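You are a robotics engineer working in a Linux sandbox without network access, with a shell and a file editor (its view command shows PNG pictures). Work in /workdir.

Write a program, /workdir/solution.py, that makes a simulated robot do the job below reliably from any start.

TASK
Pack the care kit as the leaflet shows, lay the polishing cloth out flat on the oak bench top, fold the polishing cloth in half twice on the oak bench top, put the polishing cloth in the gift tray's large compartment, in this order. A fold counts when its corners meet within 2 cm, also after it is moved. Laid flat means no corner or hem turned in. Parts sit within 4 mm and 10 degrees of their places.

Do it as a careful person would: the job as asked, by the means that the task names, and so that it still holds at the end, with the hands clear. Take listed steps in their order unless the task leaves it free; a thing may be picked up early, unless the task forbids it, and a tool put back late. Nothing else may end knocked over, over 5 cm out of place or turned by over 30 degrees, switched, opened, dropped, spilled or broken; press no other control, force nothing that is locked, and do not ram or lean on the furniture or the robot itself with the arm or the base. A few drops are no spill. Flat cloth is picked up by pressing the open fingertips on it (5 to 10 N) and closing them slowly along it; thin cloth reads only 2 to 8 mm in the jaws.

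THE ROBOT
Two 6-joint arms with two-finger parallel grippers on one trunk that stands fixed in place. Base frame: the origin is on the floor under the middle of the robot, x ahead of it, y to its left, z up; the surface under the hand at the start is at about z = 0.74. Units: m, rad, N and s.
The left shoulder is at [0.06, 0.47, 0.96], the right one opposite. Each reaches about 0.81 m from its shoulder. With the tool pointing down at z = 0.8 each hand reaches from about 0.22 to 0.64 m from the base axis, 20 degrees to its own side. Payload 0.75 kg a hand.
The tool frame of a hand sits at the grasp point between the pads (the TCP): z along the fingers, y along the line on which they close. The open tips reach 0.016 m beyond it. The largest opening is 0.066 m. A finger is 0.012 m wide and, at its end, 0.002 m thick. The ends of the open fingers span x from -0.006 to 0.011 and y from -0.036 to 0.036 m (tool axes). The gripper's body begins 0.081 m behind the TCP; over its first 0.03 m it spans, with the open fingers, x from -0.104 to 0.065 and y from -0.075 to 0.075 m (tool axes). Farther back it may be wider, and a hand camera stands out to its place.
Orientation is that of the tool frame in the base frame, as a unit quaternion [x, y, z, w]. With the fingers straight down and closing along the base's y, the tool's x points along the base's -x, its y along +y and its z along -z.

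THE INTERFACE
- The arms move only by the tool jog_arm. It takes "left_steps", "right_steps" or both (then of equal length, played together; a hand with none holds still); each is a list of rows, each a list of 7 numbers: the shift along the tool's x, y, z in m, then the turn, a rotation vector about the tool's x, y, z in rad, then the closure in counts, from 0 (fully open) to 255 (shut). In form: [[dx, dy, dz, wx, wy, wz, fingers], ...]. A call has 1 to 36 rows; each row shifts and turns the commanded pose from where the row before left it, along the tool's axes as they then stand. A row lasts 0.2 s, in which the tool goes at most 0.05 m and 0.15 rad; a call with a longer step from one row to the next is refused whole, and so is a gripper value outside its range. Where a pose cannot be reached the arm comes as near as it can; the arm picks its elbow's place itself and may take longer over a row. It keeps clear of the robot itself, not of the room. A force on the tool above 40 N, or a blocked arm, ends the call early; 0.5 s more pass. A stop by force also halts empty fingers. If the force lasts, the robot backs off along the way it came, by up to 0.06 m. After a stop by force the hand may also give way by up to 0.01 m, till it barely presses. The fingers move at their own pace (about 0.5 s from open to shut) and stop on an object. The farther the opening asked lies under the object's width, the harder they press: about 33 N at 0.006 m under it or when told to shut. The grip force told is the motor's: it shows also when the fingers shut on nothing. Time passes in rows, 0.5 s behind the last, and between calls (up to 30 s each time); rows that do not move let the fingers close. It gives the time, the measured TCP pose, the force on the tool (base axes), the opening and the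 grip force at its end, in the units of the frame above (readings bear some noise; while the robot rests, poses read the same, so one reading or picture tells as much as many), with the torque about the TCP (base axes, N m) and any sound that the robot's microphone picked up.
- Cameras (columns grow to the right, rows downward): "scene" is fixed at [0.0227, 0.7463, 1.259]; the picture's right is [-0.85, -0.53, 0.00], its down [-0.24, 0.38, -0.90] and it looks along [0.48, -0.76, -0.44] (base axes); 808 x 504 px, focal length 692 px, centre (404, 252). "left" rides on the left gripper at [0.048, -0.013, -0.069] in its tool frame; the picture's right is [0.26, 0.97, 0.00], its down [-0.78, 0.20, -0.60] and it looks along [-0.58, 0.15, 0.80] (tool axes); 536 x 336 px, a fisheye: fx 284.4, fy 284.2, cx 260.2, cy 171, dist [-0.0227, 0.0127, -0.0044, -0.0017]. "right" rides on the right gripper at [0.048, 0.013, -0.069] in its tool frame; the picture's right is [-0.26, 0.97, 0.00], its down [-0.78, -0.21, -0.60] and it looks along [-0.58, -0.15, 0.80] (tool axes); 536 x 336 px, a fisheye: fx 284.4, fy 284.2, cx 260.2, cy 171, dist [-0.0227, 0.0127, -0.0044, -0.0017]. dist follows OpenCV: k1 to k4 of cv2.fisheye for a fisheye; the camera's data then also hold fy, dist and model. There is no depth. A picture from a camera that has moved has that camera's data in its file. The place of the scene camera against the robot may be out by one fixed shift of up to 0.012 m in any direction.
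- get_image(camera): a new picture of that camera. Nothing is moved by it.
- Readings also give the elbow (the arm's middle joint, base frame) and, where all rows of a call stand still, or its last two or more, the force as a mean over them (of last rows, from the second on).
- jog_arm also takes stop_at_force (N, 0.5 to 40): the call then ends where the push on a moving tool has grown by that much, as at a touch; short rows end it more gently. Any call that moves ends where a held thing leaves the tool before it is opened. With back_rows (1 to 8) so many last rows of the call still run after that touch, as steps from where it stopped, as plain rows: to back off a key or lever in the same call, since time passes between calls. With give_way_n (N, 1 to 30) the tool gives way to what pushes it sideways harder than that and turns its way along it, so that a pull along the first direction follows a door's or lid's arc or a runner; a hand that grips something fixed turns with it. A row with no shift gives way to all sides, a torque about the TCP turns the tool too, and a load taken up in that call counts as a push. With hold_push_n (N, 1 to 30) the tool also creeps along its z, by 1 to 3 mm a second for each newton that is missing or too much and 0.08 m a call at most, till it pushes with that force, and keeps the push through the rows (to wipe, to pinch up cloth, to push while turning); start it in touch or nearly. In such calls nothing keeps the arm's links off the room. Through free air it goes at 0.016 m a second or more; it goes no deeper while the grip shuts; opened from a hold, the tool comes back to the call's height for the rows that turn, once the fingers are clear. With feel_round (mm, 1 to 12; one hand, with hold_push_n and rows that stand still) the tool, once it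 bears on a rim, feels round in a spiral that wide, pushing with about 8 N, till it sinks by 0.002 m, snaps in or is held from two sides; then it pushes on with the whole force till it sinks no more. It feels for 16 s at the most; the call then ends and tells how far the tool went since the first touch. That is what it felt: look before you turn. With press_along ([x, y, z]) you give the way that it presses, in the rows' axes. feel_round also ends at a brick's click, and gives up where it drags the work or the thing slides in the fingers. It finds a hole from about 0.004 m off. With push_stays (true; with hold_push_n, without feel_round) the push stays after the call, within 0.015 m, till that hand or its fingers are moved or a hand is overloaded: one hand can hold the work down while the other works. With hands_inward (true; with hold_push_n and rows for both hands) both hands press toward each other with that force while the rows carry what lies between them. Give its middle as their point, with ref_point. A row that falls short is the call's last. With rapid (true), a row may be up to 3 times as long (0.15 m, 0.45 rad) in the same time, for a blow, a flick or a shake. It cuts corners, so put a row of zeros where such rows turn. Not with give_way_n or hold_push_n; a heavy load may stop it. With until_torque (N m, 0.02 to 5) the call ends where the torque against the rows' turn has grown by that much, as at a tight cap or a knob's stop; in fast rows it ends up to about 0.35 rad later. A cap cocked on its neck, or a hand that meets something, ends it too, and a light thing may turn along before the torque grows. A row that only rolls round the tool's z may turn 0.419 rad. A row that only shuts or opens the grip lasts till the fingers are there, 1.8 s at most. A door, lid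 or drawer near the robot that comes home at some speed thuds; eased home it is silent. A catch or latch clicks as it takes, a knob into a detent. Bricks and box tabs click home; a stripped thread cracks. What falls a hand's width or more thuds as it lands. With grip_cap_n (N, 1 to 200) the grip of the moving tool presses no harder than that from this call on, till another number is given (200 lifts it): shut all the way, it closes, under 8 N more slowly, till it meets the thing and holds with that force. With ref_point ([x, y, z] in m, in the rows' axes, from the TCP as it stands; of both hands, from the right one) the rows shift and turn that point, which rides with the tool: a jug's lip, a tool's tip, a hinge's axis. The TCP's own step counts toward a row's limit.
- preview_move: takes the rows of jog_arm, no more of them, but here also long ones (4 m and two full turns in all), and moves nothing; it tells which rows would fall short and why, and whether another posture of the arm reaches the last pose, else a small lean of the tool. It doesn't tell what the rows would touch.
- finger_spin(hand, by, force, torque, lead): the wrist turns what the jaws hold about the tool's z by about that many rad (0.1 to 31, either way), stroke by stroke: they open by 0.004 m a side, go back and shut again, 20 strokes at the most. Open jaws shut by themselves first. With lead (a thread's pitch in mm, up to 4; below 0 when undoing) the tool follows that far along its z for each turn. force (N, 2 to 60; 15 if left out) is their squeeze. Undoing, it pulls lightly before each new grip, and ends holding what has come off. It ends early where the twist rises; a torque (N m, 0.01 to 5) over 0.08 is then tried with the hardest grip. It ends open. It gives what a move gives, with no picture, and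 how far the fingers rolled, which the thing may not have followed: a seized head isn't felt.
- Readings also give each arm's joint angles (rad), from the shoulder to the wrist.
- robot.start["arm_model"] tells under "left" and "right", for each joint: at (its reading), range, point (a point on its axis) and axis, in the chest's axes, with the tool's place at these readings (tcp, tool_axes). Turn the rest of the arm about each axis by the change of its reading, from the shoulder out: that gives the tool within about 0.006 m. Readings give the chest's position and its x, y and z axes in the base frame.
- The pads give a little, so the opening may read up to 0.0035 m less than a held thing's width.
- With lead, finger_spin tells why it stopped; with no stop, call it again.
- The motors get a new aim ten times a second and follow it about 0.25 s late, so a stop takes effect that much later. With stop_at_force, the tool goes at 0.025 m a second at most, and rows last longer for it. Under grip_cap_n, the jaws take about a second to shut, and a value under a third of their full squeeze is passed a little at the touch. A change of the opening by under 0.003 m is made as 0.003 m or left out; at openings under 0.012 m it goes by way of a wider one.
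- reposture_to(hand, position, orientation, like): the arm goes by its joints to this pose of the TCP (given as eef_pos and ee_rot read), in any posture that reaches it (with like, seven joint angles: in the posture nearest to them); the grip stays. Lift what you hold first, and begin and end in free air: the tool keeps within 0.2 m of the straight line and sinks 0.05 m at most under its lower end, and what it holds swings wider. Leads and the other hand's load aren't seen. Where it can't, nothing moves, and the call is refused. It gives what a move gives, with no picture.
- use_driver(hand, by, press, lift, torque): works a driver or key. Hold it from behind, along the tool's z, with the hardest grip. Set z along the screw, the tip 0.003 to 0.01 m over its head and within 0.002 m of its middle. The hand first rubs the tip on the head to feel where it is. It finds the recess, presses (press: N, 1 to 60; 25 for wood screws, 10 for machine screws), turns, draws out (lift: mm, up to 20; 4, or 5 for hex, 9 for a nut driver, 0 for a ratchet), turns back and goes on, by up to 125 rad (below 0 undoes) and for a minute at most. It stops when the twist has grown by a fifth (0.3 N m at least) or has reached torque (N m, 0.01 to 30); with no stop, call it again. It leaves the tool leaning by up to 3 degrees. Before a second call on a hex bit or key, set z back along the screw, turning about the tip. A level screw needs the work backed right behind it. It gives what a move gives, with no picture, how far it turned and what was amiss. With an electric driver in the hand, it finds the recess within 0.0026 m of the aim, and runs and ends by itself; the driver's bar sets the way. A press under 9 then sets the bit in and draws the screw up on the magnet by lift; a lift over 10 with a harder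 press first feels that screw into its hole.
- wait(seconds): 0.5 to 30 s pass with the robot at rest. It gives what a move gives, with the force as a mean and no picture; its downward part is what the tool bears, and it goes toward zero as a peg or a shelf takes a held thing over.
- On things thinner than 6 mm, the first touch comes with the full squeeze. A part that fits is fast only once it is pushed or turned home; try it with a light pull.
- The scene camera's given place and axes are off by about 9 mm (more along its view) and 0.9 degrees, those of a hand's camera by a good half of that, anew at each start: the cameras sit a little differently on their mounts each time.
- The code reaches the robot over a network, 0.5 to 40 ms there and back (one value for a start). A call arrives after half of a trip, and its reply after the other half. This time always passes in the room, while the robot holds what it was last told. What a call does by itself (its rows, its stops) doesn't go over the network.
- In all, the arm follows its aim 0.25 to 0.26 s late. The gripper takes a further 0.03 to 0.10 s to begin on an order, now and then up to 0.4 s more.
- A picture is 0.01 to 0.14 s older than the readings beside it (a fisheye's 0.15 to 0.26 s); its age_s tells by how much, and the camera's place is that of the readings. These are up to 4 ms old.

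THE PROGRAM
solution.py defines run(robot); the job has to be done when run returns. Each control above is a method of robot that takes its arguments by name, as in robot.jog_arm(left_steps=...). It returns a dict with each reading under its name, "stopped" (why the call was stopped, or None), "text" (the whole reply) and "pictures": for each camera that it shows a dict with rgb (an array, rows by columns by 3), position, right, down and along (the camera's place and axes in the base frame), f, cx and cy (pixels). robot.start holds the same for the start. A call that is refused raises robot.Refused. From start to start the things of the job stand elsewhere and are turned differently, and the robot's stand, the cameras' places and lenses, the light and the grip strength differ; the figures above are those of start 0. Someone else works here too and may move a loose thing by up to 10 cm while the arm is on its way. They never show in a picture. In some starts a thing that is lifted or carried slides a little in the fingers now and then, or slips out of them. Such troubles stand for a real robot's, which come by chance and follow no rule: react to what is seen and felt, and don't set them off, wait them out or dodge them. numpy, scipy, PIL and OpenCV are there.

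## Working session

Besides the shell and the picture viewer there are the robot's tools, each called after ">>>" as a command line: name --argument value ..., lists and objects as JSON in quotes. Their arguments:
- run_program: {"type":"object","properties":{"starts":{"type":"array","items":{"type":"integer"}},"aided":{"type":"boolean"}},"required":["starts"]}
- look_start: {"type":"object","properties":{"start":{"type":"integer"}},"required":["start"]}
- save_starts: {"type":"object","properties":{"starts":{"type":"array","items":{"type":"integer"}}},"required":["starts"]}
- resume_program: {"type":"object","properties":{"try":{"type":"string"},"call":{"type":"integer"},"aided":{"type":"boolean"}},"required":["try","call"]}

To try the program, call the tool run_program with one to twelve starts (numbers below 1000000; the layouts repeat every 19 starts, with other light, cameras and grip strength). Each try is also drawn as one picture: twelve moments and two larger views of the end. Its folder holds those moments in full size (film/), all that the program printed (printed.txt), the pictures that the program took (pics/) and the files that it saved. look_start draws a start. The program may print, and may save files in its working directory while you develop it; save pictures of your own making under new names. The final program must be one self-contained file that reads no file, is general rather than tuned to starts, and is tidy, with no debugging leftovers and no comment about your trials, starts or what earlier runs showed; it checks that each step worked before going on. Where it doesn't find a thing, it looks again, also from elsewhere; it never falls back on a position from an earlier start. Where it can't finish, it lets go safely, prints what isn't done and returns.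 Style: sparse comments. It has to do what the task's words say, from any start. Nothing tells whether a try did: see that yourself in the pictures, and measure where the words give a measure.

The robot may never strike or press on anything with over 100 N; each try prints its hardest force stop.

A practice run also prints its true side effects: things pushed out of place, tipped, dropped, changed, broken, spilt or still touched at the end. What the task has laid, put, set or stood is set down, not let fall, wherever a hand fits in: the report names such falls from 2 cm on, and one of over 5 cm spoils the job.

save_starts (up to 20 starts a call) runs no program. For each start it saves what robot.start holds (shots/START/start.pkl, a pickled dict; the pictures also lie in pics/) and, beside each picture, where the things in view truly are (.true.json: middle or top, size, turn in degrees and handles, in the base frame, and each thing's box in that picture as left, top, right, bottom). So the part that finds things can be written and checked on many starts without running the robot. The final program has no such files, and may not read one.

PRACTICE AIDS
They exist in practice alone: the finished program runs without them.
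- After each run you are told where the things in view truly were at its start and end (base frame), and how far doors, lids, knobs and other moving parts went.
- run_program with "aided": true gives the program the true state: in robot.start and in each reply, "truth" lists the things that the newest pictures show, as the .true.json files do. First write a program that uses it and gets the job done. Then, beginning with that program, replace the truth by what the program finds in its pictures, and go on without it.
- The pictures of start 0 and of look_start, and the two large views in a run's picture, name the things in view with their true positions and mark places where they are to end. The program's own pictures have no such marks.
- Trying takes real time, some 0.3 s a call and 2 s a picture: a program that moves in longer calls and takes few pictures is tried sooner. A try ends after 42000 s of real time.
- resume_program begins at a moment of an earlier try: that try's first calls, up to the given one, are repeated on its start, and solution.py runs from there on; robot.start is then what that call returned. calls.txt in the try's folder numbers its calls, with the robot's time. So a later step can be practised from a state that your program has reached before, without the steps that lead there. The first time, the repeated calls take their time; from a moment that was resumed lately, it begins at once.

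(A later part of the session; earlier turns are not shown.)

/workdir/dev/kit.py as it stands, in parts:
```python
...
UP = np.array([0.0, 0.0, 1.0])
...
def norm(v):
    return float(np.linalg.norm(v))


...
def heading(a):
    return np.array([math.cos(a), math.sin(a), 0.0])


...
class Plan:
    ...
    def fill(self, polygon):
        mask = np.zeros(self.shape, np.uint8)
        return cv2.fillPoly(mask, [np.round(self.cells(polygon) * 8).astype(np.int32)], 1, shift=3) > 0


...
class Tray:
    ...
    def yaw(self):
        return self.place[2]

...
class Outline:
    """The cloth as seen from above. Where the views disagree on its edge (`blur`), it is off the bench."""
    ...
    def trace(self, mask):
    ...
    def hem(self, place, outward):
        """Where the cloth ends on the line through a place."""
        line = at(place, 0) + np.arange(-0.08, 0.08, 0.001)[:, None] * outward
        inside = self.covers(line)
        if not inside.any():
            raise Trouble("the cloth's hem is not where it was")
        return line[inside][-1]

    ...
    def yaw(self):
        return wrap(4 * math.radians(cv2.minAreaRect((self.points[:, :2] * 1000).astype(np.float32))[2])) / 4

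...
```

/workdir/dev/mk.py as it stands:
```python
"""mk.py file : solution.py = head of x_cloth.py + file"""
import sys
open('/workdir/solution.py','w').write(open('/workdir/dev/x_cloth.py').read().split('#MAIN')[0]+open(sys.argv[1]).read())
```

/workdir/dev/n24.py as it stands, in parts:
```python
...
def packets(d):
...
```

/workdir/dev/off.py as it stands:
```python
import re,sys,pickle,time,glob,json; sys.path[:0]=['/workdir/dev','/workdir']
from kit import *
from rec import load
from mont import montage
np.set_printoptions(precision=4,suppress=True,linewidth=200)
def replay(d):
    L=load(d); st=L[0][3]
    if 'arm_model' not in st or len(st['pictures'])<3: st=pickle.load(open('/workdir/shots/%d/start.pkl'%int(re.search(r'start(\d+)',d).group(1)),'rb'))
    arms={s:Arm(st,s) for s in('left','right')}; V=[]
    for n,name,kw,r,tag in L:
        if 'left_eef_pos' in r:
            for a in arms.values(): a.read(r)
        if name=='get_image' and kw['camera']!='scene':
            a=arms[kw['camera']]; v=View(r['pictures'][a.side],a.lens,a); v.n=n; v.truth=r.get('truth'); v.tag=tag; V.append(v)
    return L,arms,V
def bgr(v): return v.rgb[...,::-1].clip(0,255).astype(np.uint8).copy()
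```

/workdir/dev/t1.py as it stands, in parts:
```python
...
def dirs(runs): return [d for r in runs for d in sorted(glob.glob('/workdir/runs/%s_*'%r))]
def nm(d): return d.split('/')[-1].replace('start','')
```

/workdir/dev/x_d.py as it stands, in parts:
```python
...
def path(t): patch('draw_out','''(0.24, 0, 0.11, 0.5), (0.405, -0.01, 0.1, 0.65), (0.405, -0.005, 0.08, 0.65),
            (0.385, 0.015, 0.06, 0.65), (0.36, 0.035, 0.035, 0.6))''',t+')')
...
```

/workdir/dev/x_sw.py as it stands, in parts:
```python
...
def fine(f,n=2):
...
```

```bash
cd /workdir/dev; grep -n "def variant" -A4 tracer.py mk.py; for r in 214 215 216; do grep -E "release|LEN|PAT|variant|patch" ../runs/${r}_start255/log.txt | cut -c1-200; done; cat stp.py; grep -n "def take_end" -A48 ../src/m_folds.py; cat > ../tmp/v <<'EOF'
[('213',"fine(f,1)")]
EOF
echo 0 > ../tmp/n
```

```text
 428  775   release [410, -89, 19] [401, -174, 17] [[415,-204,1],[415,-203,30],[414,-202,26],[414,-200,3]] 0.24
 438  799  LEN 146 131
 443  808  PAT [[21, 7, 0], [-1, 5, 1], [7, -2, 2]] 22 22
 428  774   release [411, -89, 21] [400, -174, 17] [[414,-206,1],[414,-203,32],[413,-202,29],[412,-200,6]] 0.24
 438  798  LEN 148 125
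 443  807  PAT [[20, 7, 0], [8, -5, 1], [-2, 5, 1]] 22 22
 428  774   release [407, -89, 19] [396, -173, 18] [[413,-207,1],[409,-202,34],[408,-201,29],[411,-201,6]] 0.24
 438  798  LEN 146 133
 443  807  PAT [[20, 10, 0], [6, 0, 2], [-1, 5, 2]] 22 22
"""stp.py cols scale RUN cam idx,idx : pictures tagged 'step'"""
from off import *
import glob
ims=[];lab=[]
for spec in sys.argv[3:]:
    r,cam,idx=spec.split(':'); d=glob.glob('/workdir/runs/%s_*'%r)[0]
    P=[x['pictures'][cam]['rgb'] for n,name,kw,x,tag in load(d) if name=='get_image' and tag=='step' and cam in x['pictures']]
    for i in map(int,idx.split(',')): ims.append((255*(P[i][...,::-1]/255)**.75).astype(np.uint8)); lab.append('%s %s %d'%(r,cam[0],i))
montage(ims,'/workdir/tmp/m.png',int(sys.argv[1]),float(sys.argv[2]),lab)
113:    def take_end(self, outline, slack):
114-        """Takes the strip's near end, with one hand at the fold and one at the free corners."""
115-        def fold_end():
116-            if not outline.even(slack):
117-                raise Uneven("the first fold is uneven")
118-            return outline.corner(-ahead, -out) + 0.014 * ahead
119-        rig, helper, (ahead, out) = self.rig, self.helper, self.axes(outline)
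120-        if outline.width(out) > 0.141 + slack:
121-            raise Uneven("the first fold is off the middle")
122-        rig.park(self.main)
123-        self.take_fold(helper, outline, fold_end, out)
124-        hold, first, R = at(helper.tips(), 0), helper.aim()[1], downward(bearing(ahead), 0.9, bearing(out))
125-        rig.move({helper: [self.over(helper, hold + 0.005 * out, 0.044, R)]}, 0.08, still=1, trust=1)
126-        for height, aside, low in ((0.055, 0.042, 0.007), (0.065, 0.032, 0.003)):
127-            if self.holds(helper) and not self.holds(self.main):
128-                for _ in range(3):
129-                    if helper.tips()[2] < BENCH_Z + height - 0.007:
130-                        rig.move({helper: [self.over(helper, hold + 0.16 * height * out, height, R)]}, 0.08, still=1, trust=0.8)
131-                self.take_corners(outline, outline.hem(hold + aside * out, -ahead), low)
132-        if not (self.holds(helper) and self.holds(self.main)):
133-            rig.move({helper: [self.over(helper, hold, 0.012, first)]}, 0.08)
134-            self.let_go(helper, opening=0.02)
135-            raise Trouble("the strip's end cannot be taken")
136-
137-    def second_fold(self, outline, slack):
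138-        """Turns the strip's near end over onto its far one, which the lift draws into the reach of both hands."""
139-        outline = self.shift(outline, self.spot(0.475 - self.origin[0], 0.153), self.out)
140-        rig, helper, main, before, (ahead, out) = self.rig, self.helper, self.main, copy.copy(outline), self.axes(outline)
141-        corner, hem = before.corner(ahead, out), unit(before.corner(ahead, -out) - before.corner(ahead, out))
142-        self.take_end(outline, slack)
143-        goals = {helper: corner + (0.031 + min(0.093, norm(main.tips() - helper.tips()))) * hem, main: corner + 0.031 * hem}
144-
145-        def facing(arm, share):
146-            def curve(*values):
147-                return np.interp(share, (0.1, 0.3, 0.5, 1), values)
148-            if arm is main:
149-                R = downward(bearing(-out), curve(0.7, 0.3, 0, -0.7), bearing(ahead))
150-                return rot(np.cross(UP, out) * curve(0.2, 0.15, 0.3, 0.3)) @ R
151-            R = downward(0, curve(0.9, 0.75, 0.55, 0.55), bearing(self.out))
152-            return rz(-0.3 * self.side * share) @ R @ rz(self.side * min(1.9, 2.5 * share))
153-
154-        def taut(arm, share):
155-            # A slack hem would run a pleat into the fold, and a taut one would jerk the corners as it is let go.
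156-            return goals[arm] + (arm is helper) * np.interp(share, (0.7, 0.9), (0.012, 0)) * hem
157-
158-        def raised(arm, far, height, share):
159-            top = taut(arm, share) + (max(self.front + 0.062, 0.29) - goals[arm][0]) * ahead
160-            return self.over(arm, arm.tips() + far * (top - arm.tips()), height, facing(arm, share))
161-
```

>>> resume_program --try "213_start255" --call 418 --aided true

```text
start 255: the program ran to its end; ended at 815 s after 55 calls; force stops 0; side effects: care basket was pushed out of place; picture: runs/217_start255/film.png
truly, at the start (base frame, m): silver dip jar middle [0.456, 0.273, 0.772], turned -86.0 degrees; gem wash bottle middle [0.516, 0.283, 0.786], turned 179.0 degrees; rouge stick middle [0.637, 0.207, 0.75], turned -170.0 degrees; polish stick middle [0.403, 0.286, 0.78], turned 180.0 degrees; buffing block middle [0.294, 0.279, 0.769], turned -131.0 degrees; polishing cloth middle [0.634, -0.456, 0.759], its own corners [[0.699, -0.346, 0.781], [0.526, -0.401, 0.745], [0.559, -0.557, 0.745], [0.73, -0.493, 0.747]], 40% lying open; oak bench top top [0.645, 0.085, 0.74], turned -90.0 degrees; gift tray's large compartment top [0.395, 0.085, 0.745], turned -90.0 degrees; gift tray middle [0.43, 0.085, 0.753], turned -90.0 degrees; care goods board middle [0.453, 0.273, 0.744], turned -86.0 degrees
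truly, at the end (base frame, m): silver dip jar middle [0.519, 0.13, 0.769], turned -118.0 degrees; gem wash bottle middle [0.518, 0.078, 0.783], turned 147.0 degrees; rouge stick middle [0.519, 0.177, 0.777], turned -156.0 degrees; polish stick middle [0.519, -0.004, 0.777], turned 93.0 degrees; buffing block middle [0.518, 0.035, 0.768], turned 91.0 degrees; polishing cloth middle [0.367, -0.133, 0.747], its own corners [[0.416, -0.206, 0.741], [0.426, -0.206, 0.743], [0.436, -0.199, 0.741], [0.415, -0.2, 0.743]], 27% lying open; oak bench top top [0.645, 0.085, 0.74], turned -90.0 degrees; gift tray's large compartment top [0.395, 0.086, 0.745], turned -90.0 degrees; gift tray middle [0.429, 0.086, 0.753], turned -90.0 degrees; care goods board middle [0.453, 0.273, 0.744], turned -86.0 degrees; small basket middle [0.719, -0.472, 0.77], turned -90.0 degrees; care kit leaflet middle [0.79, 0.038, 0.873], turned -80.0 degrees
```

```bash
cd /workdir/dev; grep -E "REL|release|LEN|PAT" ../runs/217_start255/log.txt | cut -c1-200; python3 stp.py 4 .75 217:right:0,2,3,4,5,6,8,9,10,11 217:left:0,2,3,4,6,8
```

```text
 421  762   REL R [-238, 35, 54] L [-228, 110, 54] c0 [575, -235, 1] c3 [-1, 3, 8] c2 [-256, 5, 66] c1 [-260, 5, 65]
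 424  766   REL R [-183, 26, 120] L [-181, 111, 123] c0 [502, -228, 1] c3 [-1, 2, 9] c2 [-191, -3, 137] c1 [-193, -3, 139]
 427  769   REL R [-119, 3, 175] L [-120, 91, 179] c0 [427, -205, 1] c3 [-2, 3, 8] c2 [-119, -27, 187] c1 [-123, -27, 191]
 432  771   REL R [-129, 37, 114] L [-133, 126, 120] c0 [413, -206, 1] c3 [-2, 5, 8] c2 [-129, 6, 127] c1 [-132, 6, 130]
 435  773   REL R [-99, 36, 79] L [-104, 126, 85] c0 [413, -206, 1] c3 [-2, 6, 8] c2 [-94, 7, 91] c1 [-97, 6, 95]
 440  776   REL R [-74, 43, 55] L [-67, 132, 58] c0 [413, -206, 1] c3 [-2, 6, 9] c2 [-65, 15, 67] c1 [-66, 14, 71]
 443  777   REL R [-44, 38, 39] L [-35, 123, 41] c0 [414, -206, 1] c3 [-3, 5, 8] c2 [-32, 10, 50] c1 [-32, 8, 54]
 447  779   REL R [-23, 26, 33] L [-14, 111, 33] c0 [414, -206, 1] c3 [-2, 6, 8] c2 [-10, -1, 43] c1 [-10, -3, 47]
 450  780   REL R [-19, 30, 16] L [-8, 115, 20] c0 [417, -204, 1] c3 [0, 5, 2] c2 [-3, 4, 23] c1 [-5, 1, 29]
 451  780   release [409, -89, 21] [398, -174, 17] [[417,-204,1],[412,-203,30],[414,-200,24],[417,-199,3]] 0.23
 455  784   REL R [-10, 29, 28] L [-1, 117, 19] c0 [416, -205, 1] c3 [-1, 6, 7] c2 [10, 16, 36] c1 [3, 6, 30]
 458  786   REL R [7, 29, 34] L [1, 115, 25] c0 [416, -205, 1] c3 [-1, 6, 5] c2 [13, 13, 29] c1 [3, 3, 27]
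 461  792   REL R [11, 29, 79] L [2, 116, 74] c0 [416, -205, 1] c3 [-1, 6, 4] c2 [16, 11, 13] c1 [5, 2, 25]
 468  805  LEN 145 131
 473  814  PAT [[20, 7, 0], [10, 0, 2], [-1, 6, 2]] 21 21
```

View /workdir/tmp/m.png

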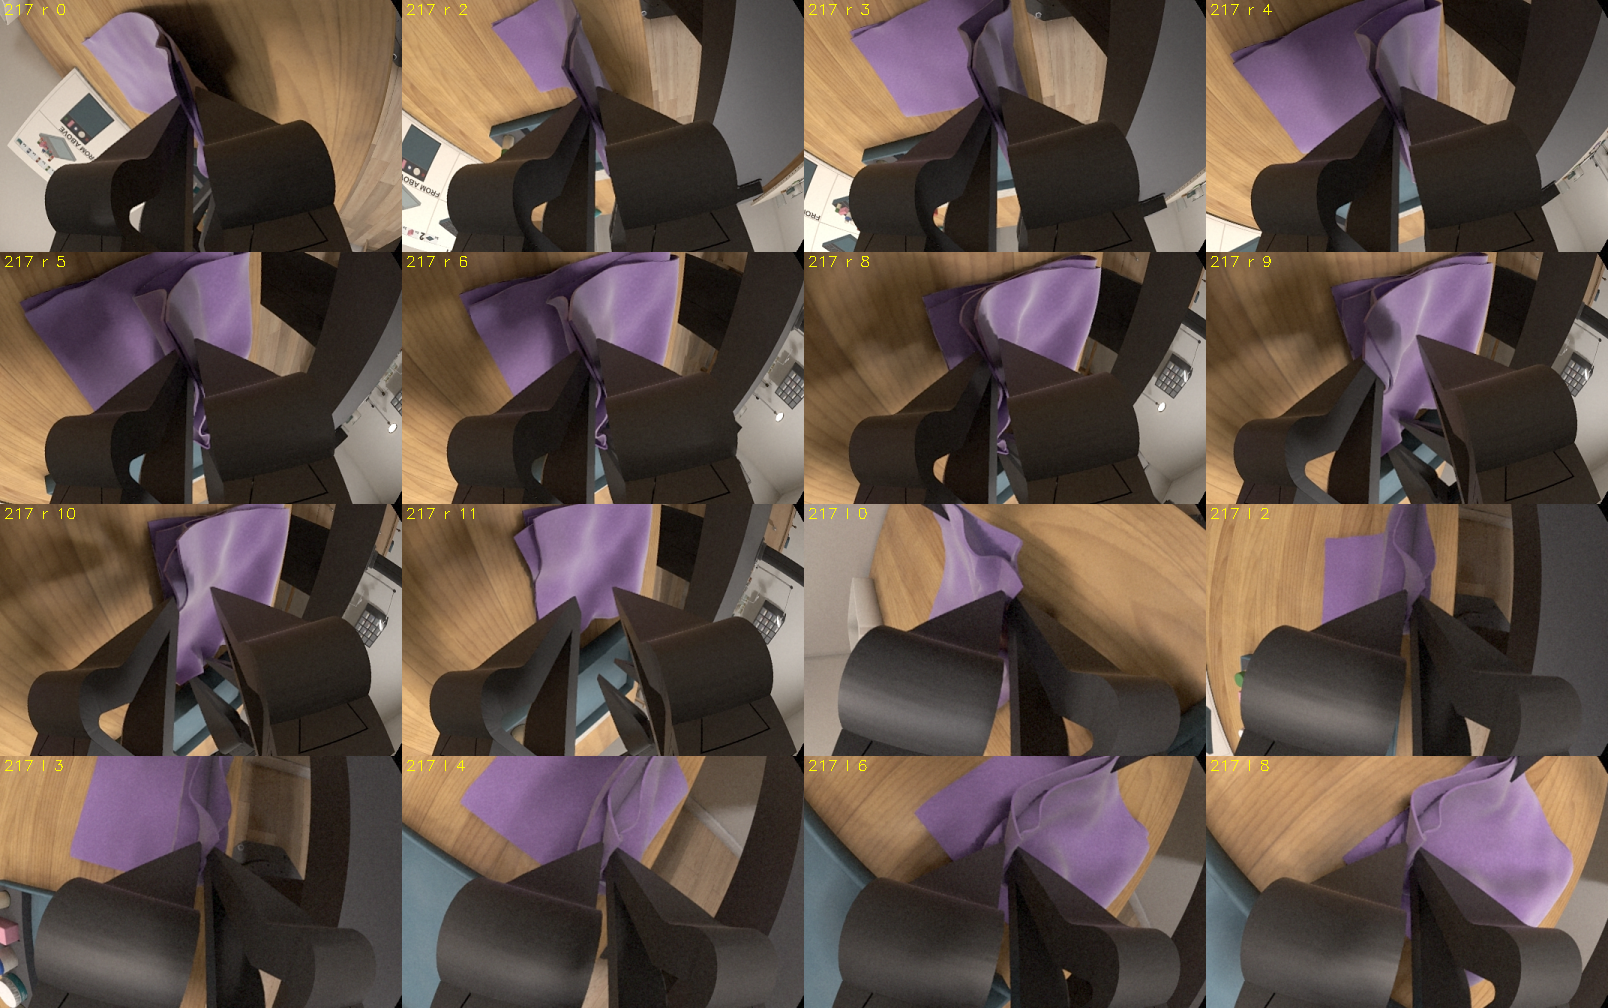

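```bash
cd /workdir/dev; cat > n27.py <<'EOF'
from off import *
import t1,os
from n24 import packets
rows=[]
for d in t1.dirs(sys.argv[1:]):
    if not os.path.exists(d+'/packets.pkl'): continue
    PS=packets(d)
    for i,P in enumerate(PS):
        if P['kind']!='F2': continue
        mx=lambda c:max(norm(a-b) for a in c for b in c)
        later=list(itertools.takewhile(lambda Q:Q['kind']=='IN',PS[i+1:])); end=mx(later[-1]['c']) if later else mx(P['c'])
        c=P['c']; o=Outline.__new__(Outline); o.blur=np.zeros(Outline.PLAN.xy.shape[:2],np.float32); o.trace(Outline.PLAN.fill(P['points'][:,:2])); o.points=P['points']
        a=heading(o.yaw()); out=-np.cross(UP,a)
        far=lambda s:o.hem(o.centre+s*out+.03*a,a)@a; near=lambda s:o.hem(o.centre+s*out-.03*a,-a)@a
        L=lambda s:far(s)-near(s)
        f1=max(L(s) for s in(.04,.045,.05,.055))-min(L(s) for s in(-.02,-.01,0,.01))
        f2=np.mean([L(s) for s in(.04,.045,.05)])-np.mean([L(s) for s in(-.03,-.01,.01)])
        f3=np.mean([L(s) for s in(.03,.04,.05)])-np.mean([L(s) for s in(-.02,-.01,0)])
        rows.append((round(1000*f3,1),round(1000*f1,1),round(1000*f2,1),t1.nm(d),round(mx(c)),round(end),(c[[1,2]]-c[0])[:,0].tolist()))
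rows.sort(reverse=True)
for r in rows[:20]: print(*r)
print(len(rows))
EOF
python3 n27.py 213 202 201 187 174 172 158 150; grep -n "def axes" -A5 ../src/*.py
```

```text
15.0 20.0 16.3 174_151 32 34 [15, 23]
12.0 15.0 11.0 150_122 40 39 [-38, -37]
9.7 14.0 8.3 158_135 13 11 [-3, -4]
9.7 12.0 8.3 174_144 25 19 [13, 15]
9.3 12.0 9.7 187_222 26 23 [20, 22]
9.3 10.0 9.3 213_255 24 26 [7, 20]
7.3 10.0 8.0 150_124 17 16 [-8, -9]
7.3 10.0 7.0 172_207 18 12 [4, 9]
6.0 8.0 6.0 172_203 16 17 [3, 11]
5.7 7.0 4.0 150_126 14 8 [-3, 0]
5.0 7.0 4.7 158_130 17 12 [3, -1]
4.7 9.0 0.7 158_131 30 32 [7, 17]
4.7 7.0 4.3 174_145 12 12 [3, 6]
4.7 7.0 4.3 158_132 22 11 [-3, -2]
4.3 9.0 4.3 172_205 27 23 [10, 15]
4.3 6.0 3.7 174_143 9 11 [-1, 2]
4.0 6.0 4.0 187_219 16 16 [-7, -9]
4.0 5.0 3.3 187_221 22 25 [-3, -3]
3.3 7.0 4.3 150_119 23 12 [1, 5]
3.0 6.0 4.7 150_118 13 11 [0, 2]
95
../src/l_folder.py:135:    def axes(self, outline):
../src/l_folder.py-136-        ahead = heading(outline.yaw())
../src/l_folder.py-137-        return ahead, np.cross(UP, ahead) * self.side
../src/l_folder.py-138-
../src/l_folder.py-139-    def views(self, place, distance=0.4, ways=((0.0, 0.1),)):
../src/l_folder.py-140-        """Pictures of a place, slanted in those of the given ways that the arm can manage."""
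```

```bash
cd /workdir/dev; cat ed.py; cat x_r.py; grep -n "def at_state" -A8 mk.py tracer.py; grep -n "def variant" -A4 *.py | grep -v common | head; ls ../runs/213_start255/state*; cat x_job.py
```

```text
"""ed.sub(file,old,new); ed.fn(file,name,new_source) replaces a def (method or function)"""
import re,glob
def path(f): return glob.glob('/workdir/src/%s_*.py'%f)[0] if len(f)==1 else f
def sub(f,a,b):
    p=path(f); s=open(p).read(); assert s.count(a)==1,(s.count(a),a); open(p,'w').write(s.replace(a,b))
def fn(f,name,new):
    p=path(f); L=open(p).read().split('\n')
    I=[i for i,l in enumerate(L) if re.match(r'\s*(def|class) %s\b'%name,l)]; assert len(I)==1,(name,I); i=I[0]
    ind=len(L[i])-len(L[i].lstrip()); j=i+1
    while j<len(L) and (not L[j].strip() or len(L[j])-len(L[j].lstrip())>ind): j+=1
    while not L[j-1].strip(): j-=1
    while L[i-1].strip().startswith('@'): i-=1
    new=new.strip('\n').split('\n') if new.strip() else []
    if not new:
        while not L[i-1].strip(): i-=1
    open(p,'w').write('\n'.join(L[:i]+new+L[j:]))

LIMIT=520
@guarded
def run(robot):
    setup(robot).finish()
--
--
x_cloth.py:60:def variant():
x_cloth.py-61-    n=int(open('/workdir/tmp/n').read()); open('/workdir/tmp/n','w').write(str(n+1)); return eval(open('/workdir/tmp/v').read())[n]
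x_cloth.py-62-#MAIN
x_cloth.py-63-@guarded
x_cloth.py-64-def run(robot):
../runs/213_start255/state112.pkl
../runs/213_start255/state146.pkl
../runs/213_start255/state181.pkl
../runs/213_start255/state200.pkl
../runs/213_start255/state246.pkl
../runs/213_start255/state279.pkl
../runs/213_start255/state299.pkl
../runs/213_start255/state310.pkl
../runs/213_start255/state336.pkl
../runs/213_start255/state348.pkl
../runs/213_start255/state361.pkl
../runs/213_start255/state387.pkl
../runs/213_start255/state399.pkl
../runs/213_start255/state40.pkl
../runs/213_start255/state431.pkl
../runs/213_start255/state452.pkl
../runs/213_start255/state466.pkl
../runs/213_start255/state476.pkl
../runs/213_start255/state73.pkl

LIMIT=1e9
def pst():
    n=G.ctx.get('name'); t=truth(n)
    return '' if not t else 'T%s t%d'%(mm(np.array(t['centre'])+G.off-[0,0,.74]),t['tilt'])
Part.brief=lambda p:'%s t%.1f'%(mm(p.centre-[0,0,.74]),math.degrees(angle(p.R[:,2],UP)))
_adv=Packer.advance
def adv(s,n): G.ctx['name']=n; return _adv(s,n)
Packer.advance=adv
_w=Packer.watch
def watch(s):
    h0=s.held; t0=s.tray.place.copy(); r=_w(s); p=s.held.carried_by(s.arm.pose()); foot=p.centre-p.R[:,2]*p.shape.half[2]*np.sign(p.R[2,2]); se=s.nearest_seat(p)
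    log('  miss',((foot-s.tray.pocket(p.name))*1000).round(1),'rot',np.degrees(rotvec(p.R@se.R.T)).round(1),'dheld',((s.held.centre-h0.centre)*1000).round(1),'%.1f'%math.degrees(angle(s.held.R[:,2],h0.R[:,2])),'dtray',((s.tray.place-t0)*1000).round(1)); return r
Packer.watch=watch
_pl=Packer.plan
def plan(s,p):
    g,k=_pl(s,p); log('  plan kind',k,'lean %.0f'%math.degrees(angle(g[0][1][:,2],-UP)),'slant %.0f'%math.degrees(angle(g[2].R[:,2],-UP)),'held',mm(g[2].centre)); return g,k
Packer.plan=plan
_cf=Packer.confirm
def confirm(s,names,views):
    r=_cf(s,names,views); log('  kit' if set(names)<=s.done else 'KIT',*['%s %s %.2f'%(n[:3],mm(s.parts[n].centre-s.nearest_seat(s.parts[n]).centre),s.parts[n].support(views,s.screens(n))[0]) for n in names]); return r
Packer.confirm=confirm
trace(Packer,'advance locate take enters insert set_down release pack',saving=('advance',),state=pst)
_init=Job.__init__
def init(s,rig):
    _init(s,rig); G.ctx=dict(f=s,job=s,quiet=('board','basket','walls'))
    if truth('gift tray'): G.off=at(s.tray.place[:2]-truth('gift tray')['centre'][:2],0)
Job.__init__=init
_fin=Folder.finish
def fin(s): G.ctx['f']=s; return _fin(s)
Folder.finish=fin
#JOB
@guarded
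def run(robot):
    kit.run(begin(robot)); log('END')
```

```bash
cd /workdir/dev; sed -n 1,152p ../src/l_folder.py; sed -n 204,460p ../src/l_folder.py
```

```text
class Hands:
    """The ways in which the hands take hold of cloth."""

    def __init__(self, rig):
        self.rig = rig

    def stances(self, arm, places, yaws, opening, give=0.0, floor=0.0, twist=0.0):
        """Orientations, the best first, with which both fingertips can stand on the bench at the places."""
        options = [(0.5 * k + 1.5 * abs(turn) + abs(lean), yaw + turn, lean) for k, yaw in enumerate(yaws)
                   for turn in np.arange(-give, give + 0.01, 0.2) for lean in np.arange(-0.6, 0.91, 0.1)]
        for _, yaw, lean in sorted(options):
            R = downward(yaw, lean)
            poses = [tip_pose(place, floor + height, R @ rz(-k * twist)) for k, place in enumerate(places)
                     for height in (0.0, 0.03, 0.065)]
            joints = [arm.solve(*pose, 0.008) for pose in poses]
            if all(q is not None and q[4] > 0.12 for q in joints) and all(
                    self.rig.hand_gap(pose, opening, touch=("bench",)) > 0.007 for pose in poses):
                yield R

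    def stance(self, *args, **options):
        for found in self.stances(*args, **options):
            return found
        raise Trouble("the hand has no room at the cloth")

    def side_by_side(self, holds, opening):
        """Brings both hands over their places, as upright as leaves room between them."""
        def options(arm):
            place, yaw = holds[arm]
            return [(R[2, 2], R, [arm.solve(*tip_pose(place, h, R)) for h in (0, 0.065)])
                    for R in self.stances(arm, [place], [yaw], opening)]
        first, second = holds
        for a, b in sorted(itertools.product(options(first), options(second)), key=lambda pair: pair[0][0] + pair[1][0]):
            if all(self.rig.apart(first, p, q) > 0.016 for p, q in itertools.product(a[2], b[2])):
                facing = {first: a[1], second: b[1]}
                self.rig.park(second)
                for arm, R in facing.items():
                    self.hover(arm, holds[arm][0], R, 0.05, alone=False)
                return facing
        raise Trouble("the hands have no room side by side")

    def hover(self, arm, place, R, opening=OPEN, floor=0.0, alone=True):
        self.rig.go(arm, arm.solve(*tip_pose(place, floor + 0.065, R)), opening, alone=alone, still=1)

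    def touch(self, arm, place, R, opening, floor=0.0):
        self.rig.move({arm: [tip_pose(place, floor + h, R) for h in (0.05, 0.016)]}, 0.08, opening=opening, trust=1)
        self.rig.move({arm: [tip_pose(place, floor + 0.003, R)]}, 0.04, trust=0)

    def recheck(self, arm, outline):
        if not outline.refresh(self.rig.look(arm)):
            raise Trouble("the cloth has moved")

    @staticmethod
    def rows(arm, steps):
        rows = [arm.row(q, opening) for pose, opening in steps for q in [arm.solve(*pose)] if q is not None]
        if not rows:
            raise Trouble("a pose is out of reach")
        return rows

    def press(self, arm, steps, force):
        """Runs steps of pose and opening while the fingertips bear on the bench."""
        self.rig.push(arm, self.rows(arm, steps), force)

    def gather(self, arm, drift=0 * UP):
        """Shuts the fingers along the bench, the one toward `drift` staying put."""
        (p, R), opening = arm.aim(), arm.opening
        widths = [opening] * 2 + list(np.linspace(opening, 0, 2 + round(opening / 0.0055))) + [0, 0]
        self.press(arm, [((p + drift * (opening - width) / 2, R), width) for width in widths], 5)
        arm.opening = 0.0

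    def pinch(self, arm, drift=0 * UP):
        """Gathers cloth between the fingers and tries the hold with a short lift."""
        self.gather(arm, drift)
        with contextlib.suppress(Stopped):
            self.lift(arm, rise=0.018, still=2)
            return self.holds(arm)
        return False

    @staticmethod
    def holds(arm):
        return arm.opening == 0 and 0.0009 < arm.width < 0.025

    def let_go(self, *arms, opening=0.04, rise=0.07):
        self.rig.grip(arms, opening, 3)
        self.lift(*arms, rise=rise)

    def lift(self, *arms, rise=0.07, **options):
        poses = {arm: (arm.aim()[0] + rise * UP, arm.aim()[1]) for arm in arms}
        self.rig.move({arm: [(p, arm.leaning(p, R, 0.004))] for arm, (p, R) in poses.items()}, 0.12, **options)

    @staticmethod
    def over(arm, place, height, R):
        return tip_pose(place, height, arm.leaning(at(place, BENCH_Z + TIP + height), R))

    def smooth(self, arm, outline, corner):
        """Brushes out over a corner that stands up or is turned in, and presses it down."""
        way = unit(corner - outline.centre)
        start, end = corner - np.clip(0.035 + 2 * outline.misses(corner), 0.06, 0.11) * way, corner - 0.014 * way
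        R = self.stance(arm, [start, end], [bearing(way) + k * math.pi / 2 for k in (0, 2, 1, 3)], 0.012, 0.4)
        self.hover(arm, start, R, 0.012)
        self.rig.move({arm: [tip_pose(start, 0.018, R)]}, 0.08, trust=1)
        self.rig.move({arm: [tip_pose(start + t * (end - start), h, R) for t, h in ((0.1, 0.007), (1, 0.005))]}, 0.05, trust=0)
        self.press(arm, [(tip_pose(end, 0.002, R), 0.012)] * 4, 2)
        self.lift(arm)

    def drag(self, arm, start, end, twist):
        """Slides the cloth with the fingertips pressed on it."""
        yaw = bearing(start - arm.chain.shoulder) - twist / 2
        R = self.stance(arm, [start, end], [yaw, yaw + math.pi / 2, yaw - math.pi / 2], 0.012, 0.4, twist=twist)
        self.hover(arm, start, R, 0.012)
        self.touch(arm, start, R, 0.012)
        shares = np.r_[0, np.linspace(0, 1, int(norm(end - start) / 0.012) + 3), 1]
        self.press(arm, [(tip_pose(start + t * (end - start), 0.003, R @ rz(-t * twist)), 0.012) for t in shares], 2)
        self.lift(arm)


class Spreader(Hands):
    """Takes the cloth from its basket and lays it out flat beside the tray."""
    AHEAD, PATIENCE = heading(0), 1200

    def __init__(self, rig, tray, bench, basket, side):
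        super().__init__(rig)
        self.tray, self.basket, self.side, self.out = tray, basket, side, heading(side * math.pi / 2)
        self.main = rig.left if side > 0 else rig.right
        self.helper, self.wall, self.front = rig.other(self.main), side * bench.sides[side], bench.front
        self.origin = (max(bench.front, 0.24) + 0.008) * self.AHEAD + (tray.footprint() @ self.out[:2]).max() * self.out
        self.home = self.last_seen = self.spot(0.141, 0.168)
        self.tail, self.deadline = -self.AHEAD, rig.clock + self.PATIENCE

    def spot(self, ahead, aside):
        """A place, measured from where the tray's side meets the bench's front edge."""
        return self.origin + ahead * self.AHEAD + aside * self.out

    def axes(self, outline):
        ahead = heading(outline.yaw())
        return ahead, np.cross(UP, ahead) * self.side

    def views(self, place, distance=0.4, ways=((0.0, 0.1),)):
        """Pictures of a place, slanted in those of the given ways that the arm can manage."""
        arm, ray, views = self.main, unit([-0.42, 0.05 * self.side, 0.9]), []
        for toward, slant in ways:
            with contextlib.suppress(Trouble):
                q = viewpoint(self.rig, arm, at(place, BENCH_Z), distance, toward, slant, 0.4 * (toward - self.side), ray)
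                self.rig.go(arm, q, OPEN, still=1)
                views.append(self.rig.look(arm))
        return views or sweep(self.rig, 0.32)

    def floor(self, place):
        """The height of what the cloth lies on at a place."""
        return (Tray.FLOOR - BENCH_Z) * (self.tray.compartment_gap(place) > 0)

                    self.rig.move({arm: path}, 0.08)
                yaw = bearing(-arm.pose()[1][:, 0]) + self.side * math.pi / 2
                self.basket = Basket(at(arm.tips(), 0) + Basket.RIM.mean() * heading(yaw), yaw)
                self.rig.room["basket"] = self.basket.solids()
            self.rig.grip([arm], 0.024, 3)
            self.lift(arm, rise=0.06)
        raise Trouble("the basket cannot be moved")

    def draw_out(self):
        """Pinches the cloth at the basket's wall and draws it over that wall, so that two corners trail behind."""
        arm, leave = self.main, -self.out
        self.move_basket(Basket(self.spot(0.19, 0.49), 0.0))
        middle, R = self.basket.place - 0.02 * self.AHEAD, downward(bearing(leave), 0.4)
        # The hand backs off as it comes down, or it would stub the corner that hangs below it.
        path = ((0.06, 0, 0.13, 0.4), (0.135, 0, 0.14, 0.4), (0.24, 0, 0.117, 0.5), (0.41, -0.02, 0.116, 0.65), (0.4, -0.003, 0.09, 0.65),
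                (0.384, 0.018, 0.06, 0.65), (0.365, 0.035, 0.035, 0.6))
        for depth in (0.06, 0.05, 0.04):
            self.hover(arm, middle + depth * leave, R, 0.04, 0.03)
            self.touch(arm, middle + depth * leave, R, 0.04, 0.007)
            if self.pinch(arm):
                self.last_seen, self.tail = middle + 0.3 * leave, -2 * leave
                self.rig.move({arm: [self.over(arm, middle + far * leave + ahead * self.AHEAD, height, downward(bearing(leave), lean))
                                     for far, ahead, height, lean in path]}, 0.1)
                self.let_go(arm, rise=0.09)
                return self.see_basket()
            self.let_go(arm)
        raise Trouble("the cloth cannot be pinched in the basket")

    def turn(self, outline, to, by):
        """Slides and turns the cloth under the open fingertips."""
        arm, yaw = self.main, bearing(outline.centre - self.main.chain.shoulder) - by / 2
        self.hover(arm, outline.centre, downward(yaw))
        self.touch(arm, outline.centre, downward(yaw), OPEN)
        count = int(max(abs(by) / 0.09, norm(to - outline.centre) / 0.012)) + 3
        self.press(arm, [(tip_pose(outline.centre + t * (to - outline.centre), 0.003, downward(yaw + t * by)), OPEN)
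                         for t in np.r_[0, np.linspace(0, 1, count), 1]], 3)
        self.lift(arm)
        self.last_seen, self.tail = to, rz(0.8 * by) @ self.tail

    def take_middle(self, place):
        """Pinches the cloth with both fingers on it, at a place or as near to it as there is room."""
        arm, yaw, floor = self.main, -self.side * math.pi / 2, self.floor(place)
        for step, way in itertools.product((0.0, 0.015, 0.03), np.arange(4) * math.pi / 2):
            for R in self.stances(arm, [place + step * heading(way)], [yaw, 0.0], 0.04, 0.8, floor):
                self.hover(arm, place + step * heading(way), R, 0.04, 0.03)
                self.touch(arm, place + step * heading(way), R, 0.04, floor + 0.002)
                if self.pinch(arm):
                    return
                raise Trouble("the cloth cannot be pinched")
        raise Trouble("the hand has no room at the cloth")

    def make_way(self, poses):
        """Moves the helping hand, with its hold on the cloth, as little as leaves the other one room for some poses."""
        arm, rig, joints = self.helper, self.rig, [self.main.solve(*pose) for pose in poses]

        def clear(q):
            return min(rig.apart(arm, q, other) for other in joints) > 0.02 and norm(arm.pose(q)[0] - poses[0][0]) > 0.11
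        if clear(arm.goal):
            return
        options = itertools.product(np.arange(0, 0.15, 0.02), (0.03, 0.05, 0.07, 0.1), (0.4, 0.7, 1.0))
        for aside, height, lean in sorted(options, key=lambda o: math.hypot(o[0], o[1]) + 0.02 * o[2]):
            R = rot(np.cross(self.out, UP) * lean) @ arm.upright()
            path = [(arm.aim()[0] + 0.025 * UP, arm.aim()[1]), self.over(arm, arm.tips() - aside * self.out, height, R)]
            track = arm.track([(p, arm.leaning(p, R, 0.004)) for p, R in path], pieces=6)
            if track and clear(track[-1]) and all(q[4] > 0.1 and rig.arm_gap(arm, q) > 0.015 for q in track[5:]):
                return rig.follow({arm: track}, 0.1)
        raise Trouble("the hands have no room side by side")

    def take_hem(self, arm, outline, place, inward, yaw, least=0.022, alone=True):
        """Pinches a hem with one finger on the cloth and one beside it; `place()` finds the spot in the outline."""
        def middle():
            return outline.hem(place(), -inward) + (bite - 0.007) / 2 * inward
        for bite in least + np.array([0, 0.002, 0.003, 0.005, 0.009, 0.014]):
            opening, aim = bite + 0.007, middle()
            R = rot(np.cross(inward, UP) * 0.03) @ self.stance(arm, [aim], [yaw], opening, 0.2)
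            if not alone:
                self.make_way([tip_pose(aim, height, R) for height in (0.0, 0.03, 0.065)])
            self.hover(arm, aim, R, 0.05, alone=alone)
            if not outline.refresh(self.rig.look(arm)) and alone:
                raise Trouble("the cloth has moved")
            if norm(middle() - aim) < 0.025:
                self.touch(arm, middle(), R, opening)
                if self.pinch(arm, inward):
                    return
                self.let_go(arm, opening=0.02, rise=0.03)
        raise Trouble("the cloth's hem cannot be pinched")

    def trail(self):
        """Lets the cloth hang from one hand and draws it out along the bench, away from the robot."""
        arm, start, end = self.main, self.spot(0.04, 0.12), self.spot(0.34, 0.22)
        here, R = arm.tips(), downward(bearing(end - start) - self.side * math.pi / 2)
        self.rig.move({arm: [self.over(arm, here, 0.2, arm.aim()[1]), self.over(arm, here, 0.42, arm.upright())]}, 0.18)
        self.rig.follow({arm: [arm.solve(*self.over(arm, start, 0.4, R))]}, 0.15, still=3)
        self.rig.move({arm: [self.over(arm, start + (end - start) * share, height, R)
                             for share, height in ((0, 0.28), (0.75, 0.06), (1, 0.035), (1, 0.012))]}, 0.15)
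        self.let_go(arm)
        self.last_seen, self.tail = end + 0.14 * unit(start - end), unit(start - end)

    def lay(self, width):
        """Lets the cloth hang between both hands and draws it onto the bench toward the robot."""
        a, b = (at(arm.tips(), 0) for arm in (self.helper, self.main))
        reach = max(x for x in np.arange(0, 0.33, 0.005) if norm(self.spot(x, 0.07) - at(self.helper.chain.shoulder, 0)) < 0.745)
        far, near = self.spot(reach, 0.07 + width / 2), self.spot(max(0.24 - self.origin[0], reach - 0.3), 0.09 + width / 2)
        turn, up, down = wrap(bearing(self.out) - bearing(b - a)), {}, {}
        for arm, sign in ((self.helper, -1), (self.main, 1)):
            def pose(place, height, share=1.0, lean=0.0):
                spin = np.clip(turn, arm.goal[5] - 2.4, arm.goal[5] + 2.4)
                R = rot(np.cross(UP, sign * unit(b - a)) * 0.2) @ arm.upright()
                return self.over(arm, place, height, ry(lean) @ rz(share * spin) @ blend(arm.aim()[1], R, min(1.0, 2 * share)))
            up[arm] = []
            for t in np.linspace(0, 1, 6):
                half = sign * (t * width + (1 - t) * max(norm(b - a), 0.16)) / 2 * heading(bearing(b - a) + t * turn)
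                middle = a + unit(b - a) * max(norm(b - a), 0.16) / 2
                up[arm].append(pose((1 - t) * middle + t * (far - 0.1 * self.AHEAD) + half, min(0.32, 0.1 + 0.7 * t), t))
            up[arm].append(pose(far + half, 0.3))
            down[arm] = [pose(far + (near - far) * share + half, height, 1, 0.2 * lean) for share, height, lean in
                         ((0, 0.255, 0), (0.36, 0.15, 0), (0.72, 0.05, 0.7), (1, 0.03, 1), (1, 0.01, 1))]
        self.rig.move(up, 0.15, still=3)
        self.rig.move(down, 0.15)
        # The fingers leave toward the robot, which wipes out the hem that was rolled up between them.
        self.rig.grip(down, 0.014, 2)
        self.rig.move({arm: [(p - 0.022 * self.AHEAD + rise * UP, R) for rise in (0, 0.07)] for arm in down for p, R in [arm.aim()]}, 0.06)
        self.last_seen, self.tail = near + 0.12 * self.AHEAD, -self.AHEAD
        outline = self.see()
        self.tow(outline, outline.centre + (self.spot(0.36, 0) - outline.extreme(self.AHEAD)) @ self.AHEAD * self.AHEAD, -outline.yaw())

    def tow(self, outline, to, by=0.0):
        """Slides the cloth's middle to a place, pulling where the cloth swings round by about the angle wanted."""
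        way, length = unit(to - outline.centre), norm(to - outline.centre)
        arms = outline.inside(0.035) - outline.centre
        arms = arms[arms @ way > 0.45 * (arms @ way).max()]
        radii, before = np.linalg.norm(arms, axis=1), np.arctan2(np.cross(way, arms)[:, 2], arms @ way)
        turns = 2 * np.arctan(np.tan(before / 2) * np.exp(-length * radii / (radii ** 2 + 0.013 * outline.share))) - before
        best = np.argmin(np.abs(turns - by) - 1.5 * arms @ way)
        self.drag(self.main, outline.centre + arms[best], to + rz(turns[best]) @ arms[best], turns[best])
        self.last_seen, self.tail = to, rz(turns[best]) @ self.tail

    def clear_place(self, outline, to, by=0.0):
        """The nearest place for the cloth's middle that keeps it on the bench and off the tray when turned."""
        points = to + np.vstack([(outline.points - outline.centre) @ rz(t * by).T for t in (0.5, 0.75, 1)]) - self.origin
        return to + max(0.0, 0.002 - (points @ self.AHEAD).min()) * self.AHEAD + max(0.0, 0.02 - (points @ self.out).min()) * self.out

    def unroll(self, outline):
        """Draws the cloth away from where it falls short, which rolls out what is tucked under it."""
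        ahead, aside = outline.shortfall()[1] @ np.column_stack([self.AHEAD, self.out])
        legs = [self.spot(0.185 - 0.04 * np.sign(ahead), 0.41), self.home + 0.008 * self.AHEAD]
        if aside > 0:
            legs = [self.spot(0.185 + 0.03 * np.sign(ahead), 0.41), self.spot(0.195 - 0.03 * np.sign(ahead), 0.19)]
        self.tow(outline, legs[0], -outline.yaw())
        outline = self.see()
        self.tow(outline, self.clear_place(outline, legs[1], -outline.yaw()), -outline.yaw())

    def pluck(self, outline, way, inset):
        """Lifts the far hem beside a corner whose tip is tucked under, so that the tip springs out."""
        arm, ahead = self.main, self.axes(outline)[0]
        corner = outline.corner(ahead, way)
        self.take_hem(arm, outline, lambda: corner - inset * way, -ahead, bearing(ahead) + self.side * math.pi / 2)
        for pose in [self.over(arm, arm.tips(), height, arm.aim()[1]) for height in (0.06, 0.012)]:
            self.rig.move({arm: [pose]}, 0.1, still=2)
        self.let_go(arm, opening=0.025)
        self.smooth(arm, outline, corner)

    def grips(self, outline):
        """The two corners, the helping hand's first, that most likely end one hem; None if there are no such."""
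        def chance(pair):
            return pair[0].chance(self.tail) * pair[1].chance(self.tail) * (1 + outline.is_hem(*pair))
        pair = max((p for p in itertools.combinations(outline.corners, 2)
                    if 0.06 < norm(p[0].place - p[1].place) < 0.295 and chance(p) > 0.3), key=chance, default=None)
        return pair[::-1] if pair and np.cross(pair[0].spoke, pair[1].spoke)[2] * self.side > 0 else pair

    def bring(self, outline, corner, by):
        """Turns the cloth by about an angle, and slides a corner of it toward where the helping hand reaches."""
        def goal(turn):
            return self.clear_place(outline, near - rz(turn) @ corner.spoke, turn)
        near, there = self.spot(0.05, 0.06), self.spot(0.19, 0.4 if (outline.centre - self.origin) @ self.out < 0.3 else 0.19)
        if outline.share > 0.62 and abs(by) > 0.35:
            self.tow(outline, self.clear_place(outline, there, np.clip(by, -0.7, 0.7)), by)
        else:
            turn = min(by + np.linspace(-0.35, 0.35, 15), key=lambda t: norm(goal(t) + rz(t) @ corner.spoke - near) + 0.03 * abs(t - by))
            self.turn(outline, goal(turn), 1.1 * turn)

    def open_out(self, outline):
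        """Hangs the cloth from the best hold that its outline offers, and lays it down again."""
        for k in range(8):
            pair = self.grips(outline)
            if pair is None:
                break
            first, second = pair
            self.tail = 2 * unit(first.spoke + second.spoke)
            ahead, aside = (first.place - self.origin) @ np.column_stack([self.AHEAD, self.out])
            by = wrap(bearing(self.out + 0.25 * self.AHEAD) - bearing(second.place - first.place))
            if 0.005 < ahead < 0.11 + 0.01 * k and 0.015 < aside < 0.085 + 0.01 * k and abs(by) < 0.45:
                return self.lay(self.take_pair(outline, first, second))
            self.bring(outline, first, by)
            outline = self.see()
        place, inward = outline.straight_edge(sorted(outline.corners, key=lambda c: -c.chance(self.tail))[:2])
        self.take_hem(self.main, outline, lambda: place, inward, wrap(2 * bearing(inward) + math.pi) / 2, least=0.031)
        return self.trail()

    def take_pair(self, outline, first, second):
        """Takes a hem at both its corners; gives how far apart the hands may go."""
        width = np.clip(norm(second.place - first.place) + 0.015, 0.23, 0.268) if outline.is_hem(first, second) else 0.268
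        for arm, corner, other in ((self.helper, first, second), (self.main, second, first)):
            toward, inset = unit(other.place - corner.place), 0.022 if corner.angle > 1.25 else 0.028
            along = unit(max(corner.legs, key=lambda leg: leg @ toward) + 0.4 * toward)
            inward = np.cross(along, UP) * np.sign(np.cross(along, UP) @ sum(corner.legs))
            place = functools.partial(outline.beside, corner, inset * along)
            self.take_hem(arm, outline, place, inward, bearing(along), alone=arm is self.helper)
            width -= inset
        return width

    def spread(self, in_reach, shake_out):
        """Works the cloth until it lies flat, squarely in front of both hands."""
        parked, unrolled, smoothed, failures = Basket(self.spot(0.47, 0.45), 0.0), 0.0, 0, 2 * shake_out
        insets = [0.044, 0.055, 0.049]
        while self.rig.clock < self.deadline:
            outline = self.see()
            ahead, out = self.axes(outline)
            try:
                tucked = [way for way in (-out, out) if outline.share > 0.88 and outline.blunt(ahead, way)]
                if outline.covers(self.basket.place) or outline.overlap(self.basket) > 0.5:
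                    self.draw_out()
                elif failures % 3 == 2 or max(outline.overlap(self.basket), outline.overlap(self.tray)) > 0.02:
                    self.take_middle((outline.extreme(heading(failures)) + outline.centre) / 2)
                    self.trail()
                elif norm(self.basket.place - parked.place) > 0.05:
                    self.move_basket(parked)
                elif (outline.extreme(-self.AHEAD) - self.origin) @ self.AHEAD < -0.009:
                    self.tow(outline, self.clear_place(outline, self.home) + 0.015 * self.AHEAD)
                elif tucked and insets and (outline.extreme(-out) - self.origin) @ self.out < 0.025:
                    self.tow(outline, self.home + 0.04 * self.out)
                elif tucked and insets:
                    self.pluck(outline, tucked[0], insets.pop())
                elif outline.share > 0.88 and outline.curled() and smoothed < 2 - outline.flat():
                    smoothed += 1
                    for corner in outline.curled():
                        self.smooth(self.main, outline, corner)
                elif outline.flat():
                    if norm(self.home - outline.centre) < 0.02 and in_reach(outline):
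                        return outline
                    if abs(outline.yaw()) > 0.1 + 2.5 * norm(self.home - outline.centre):
                        self.unroll(outline)
                    else:
                        self.tow(outline, self.home + 0.006 * unit(self.home - outline.centre), -outline.yaw() - 0.03 * self.side)
                elif outline.share > max(0.65, unrolled + 0.02):
                    unrolled, smoothed = outline.share, min(smoothed, 1)
                    self.unroll(outline)
                else:
                    unrolled, smoothed = 0.0, 0
                    self.open_out(outline)
                failures = 0
            except Trouble:
                failures += 1
                self.recover()
        raise Trouble("the cloth does not lie flat")

    def recover(self):
```

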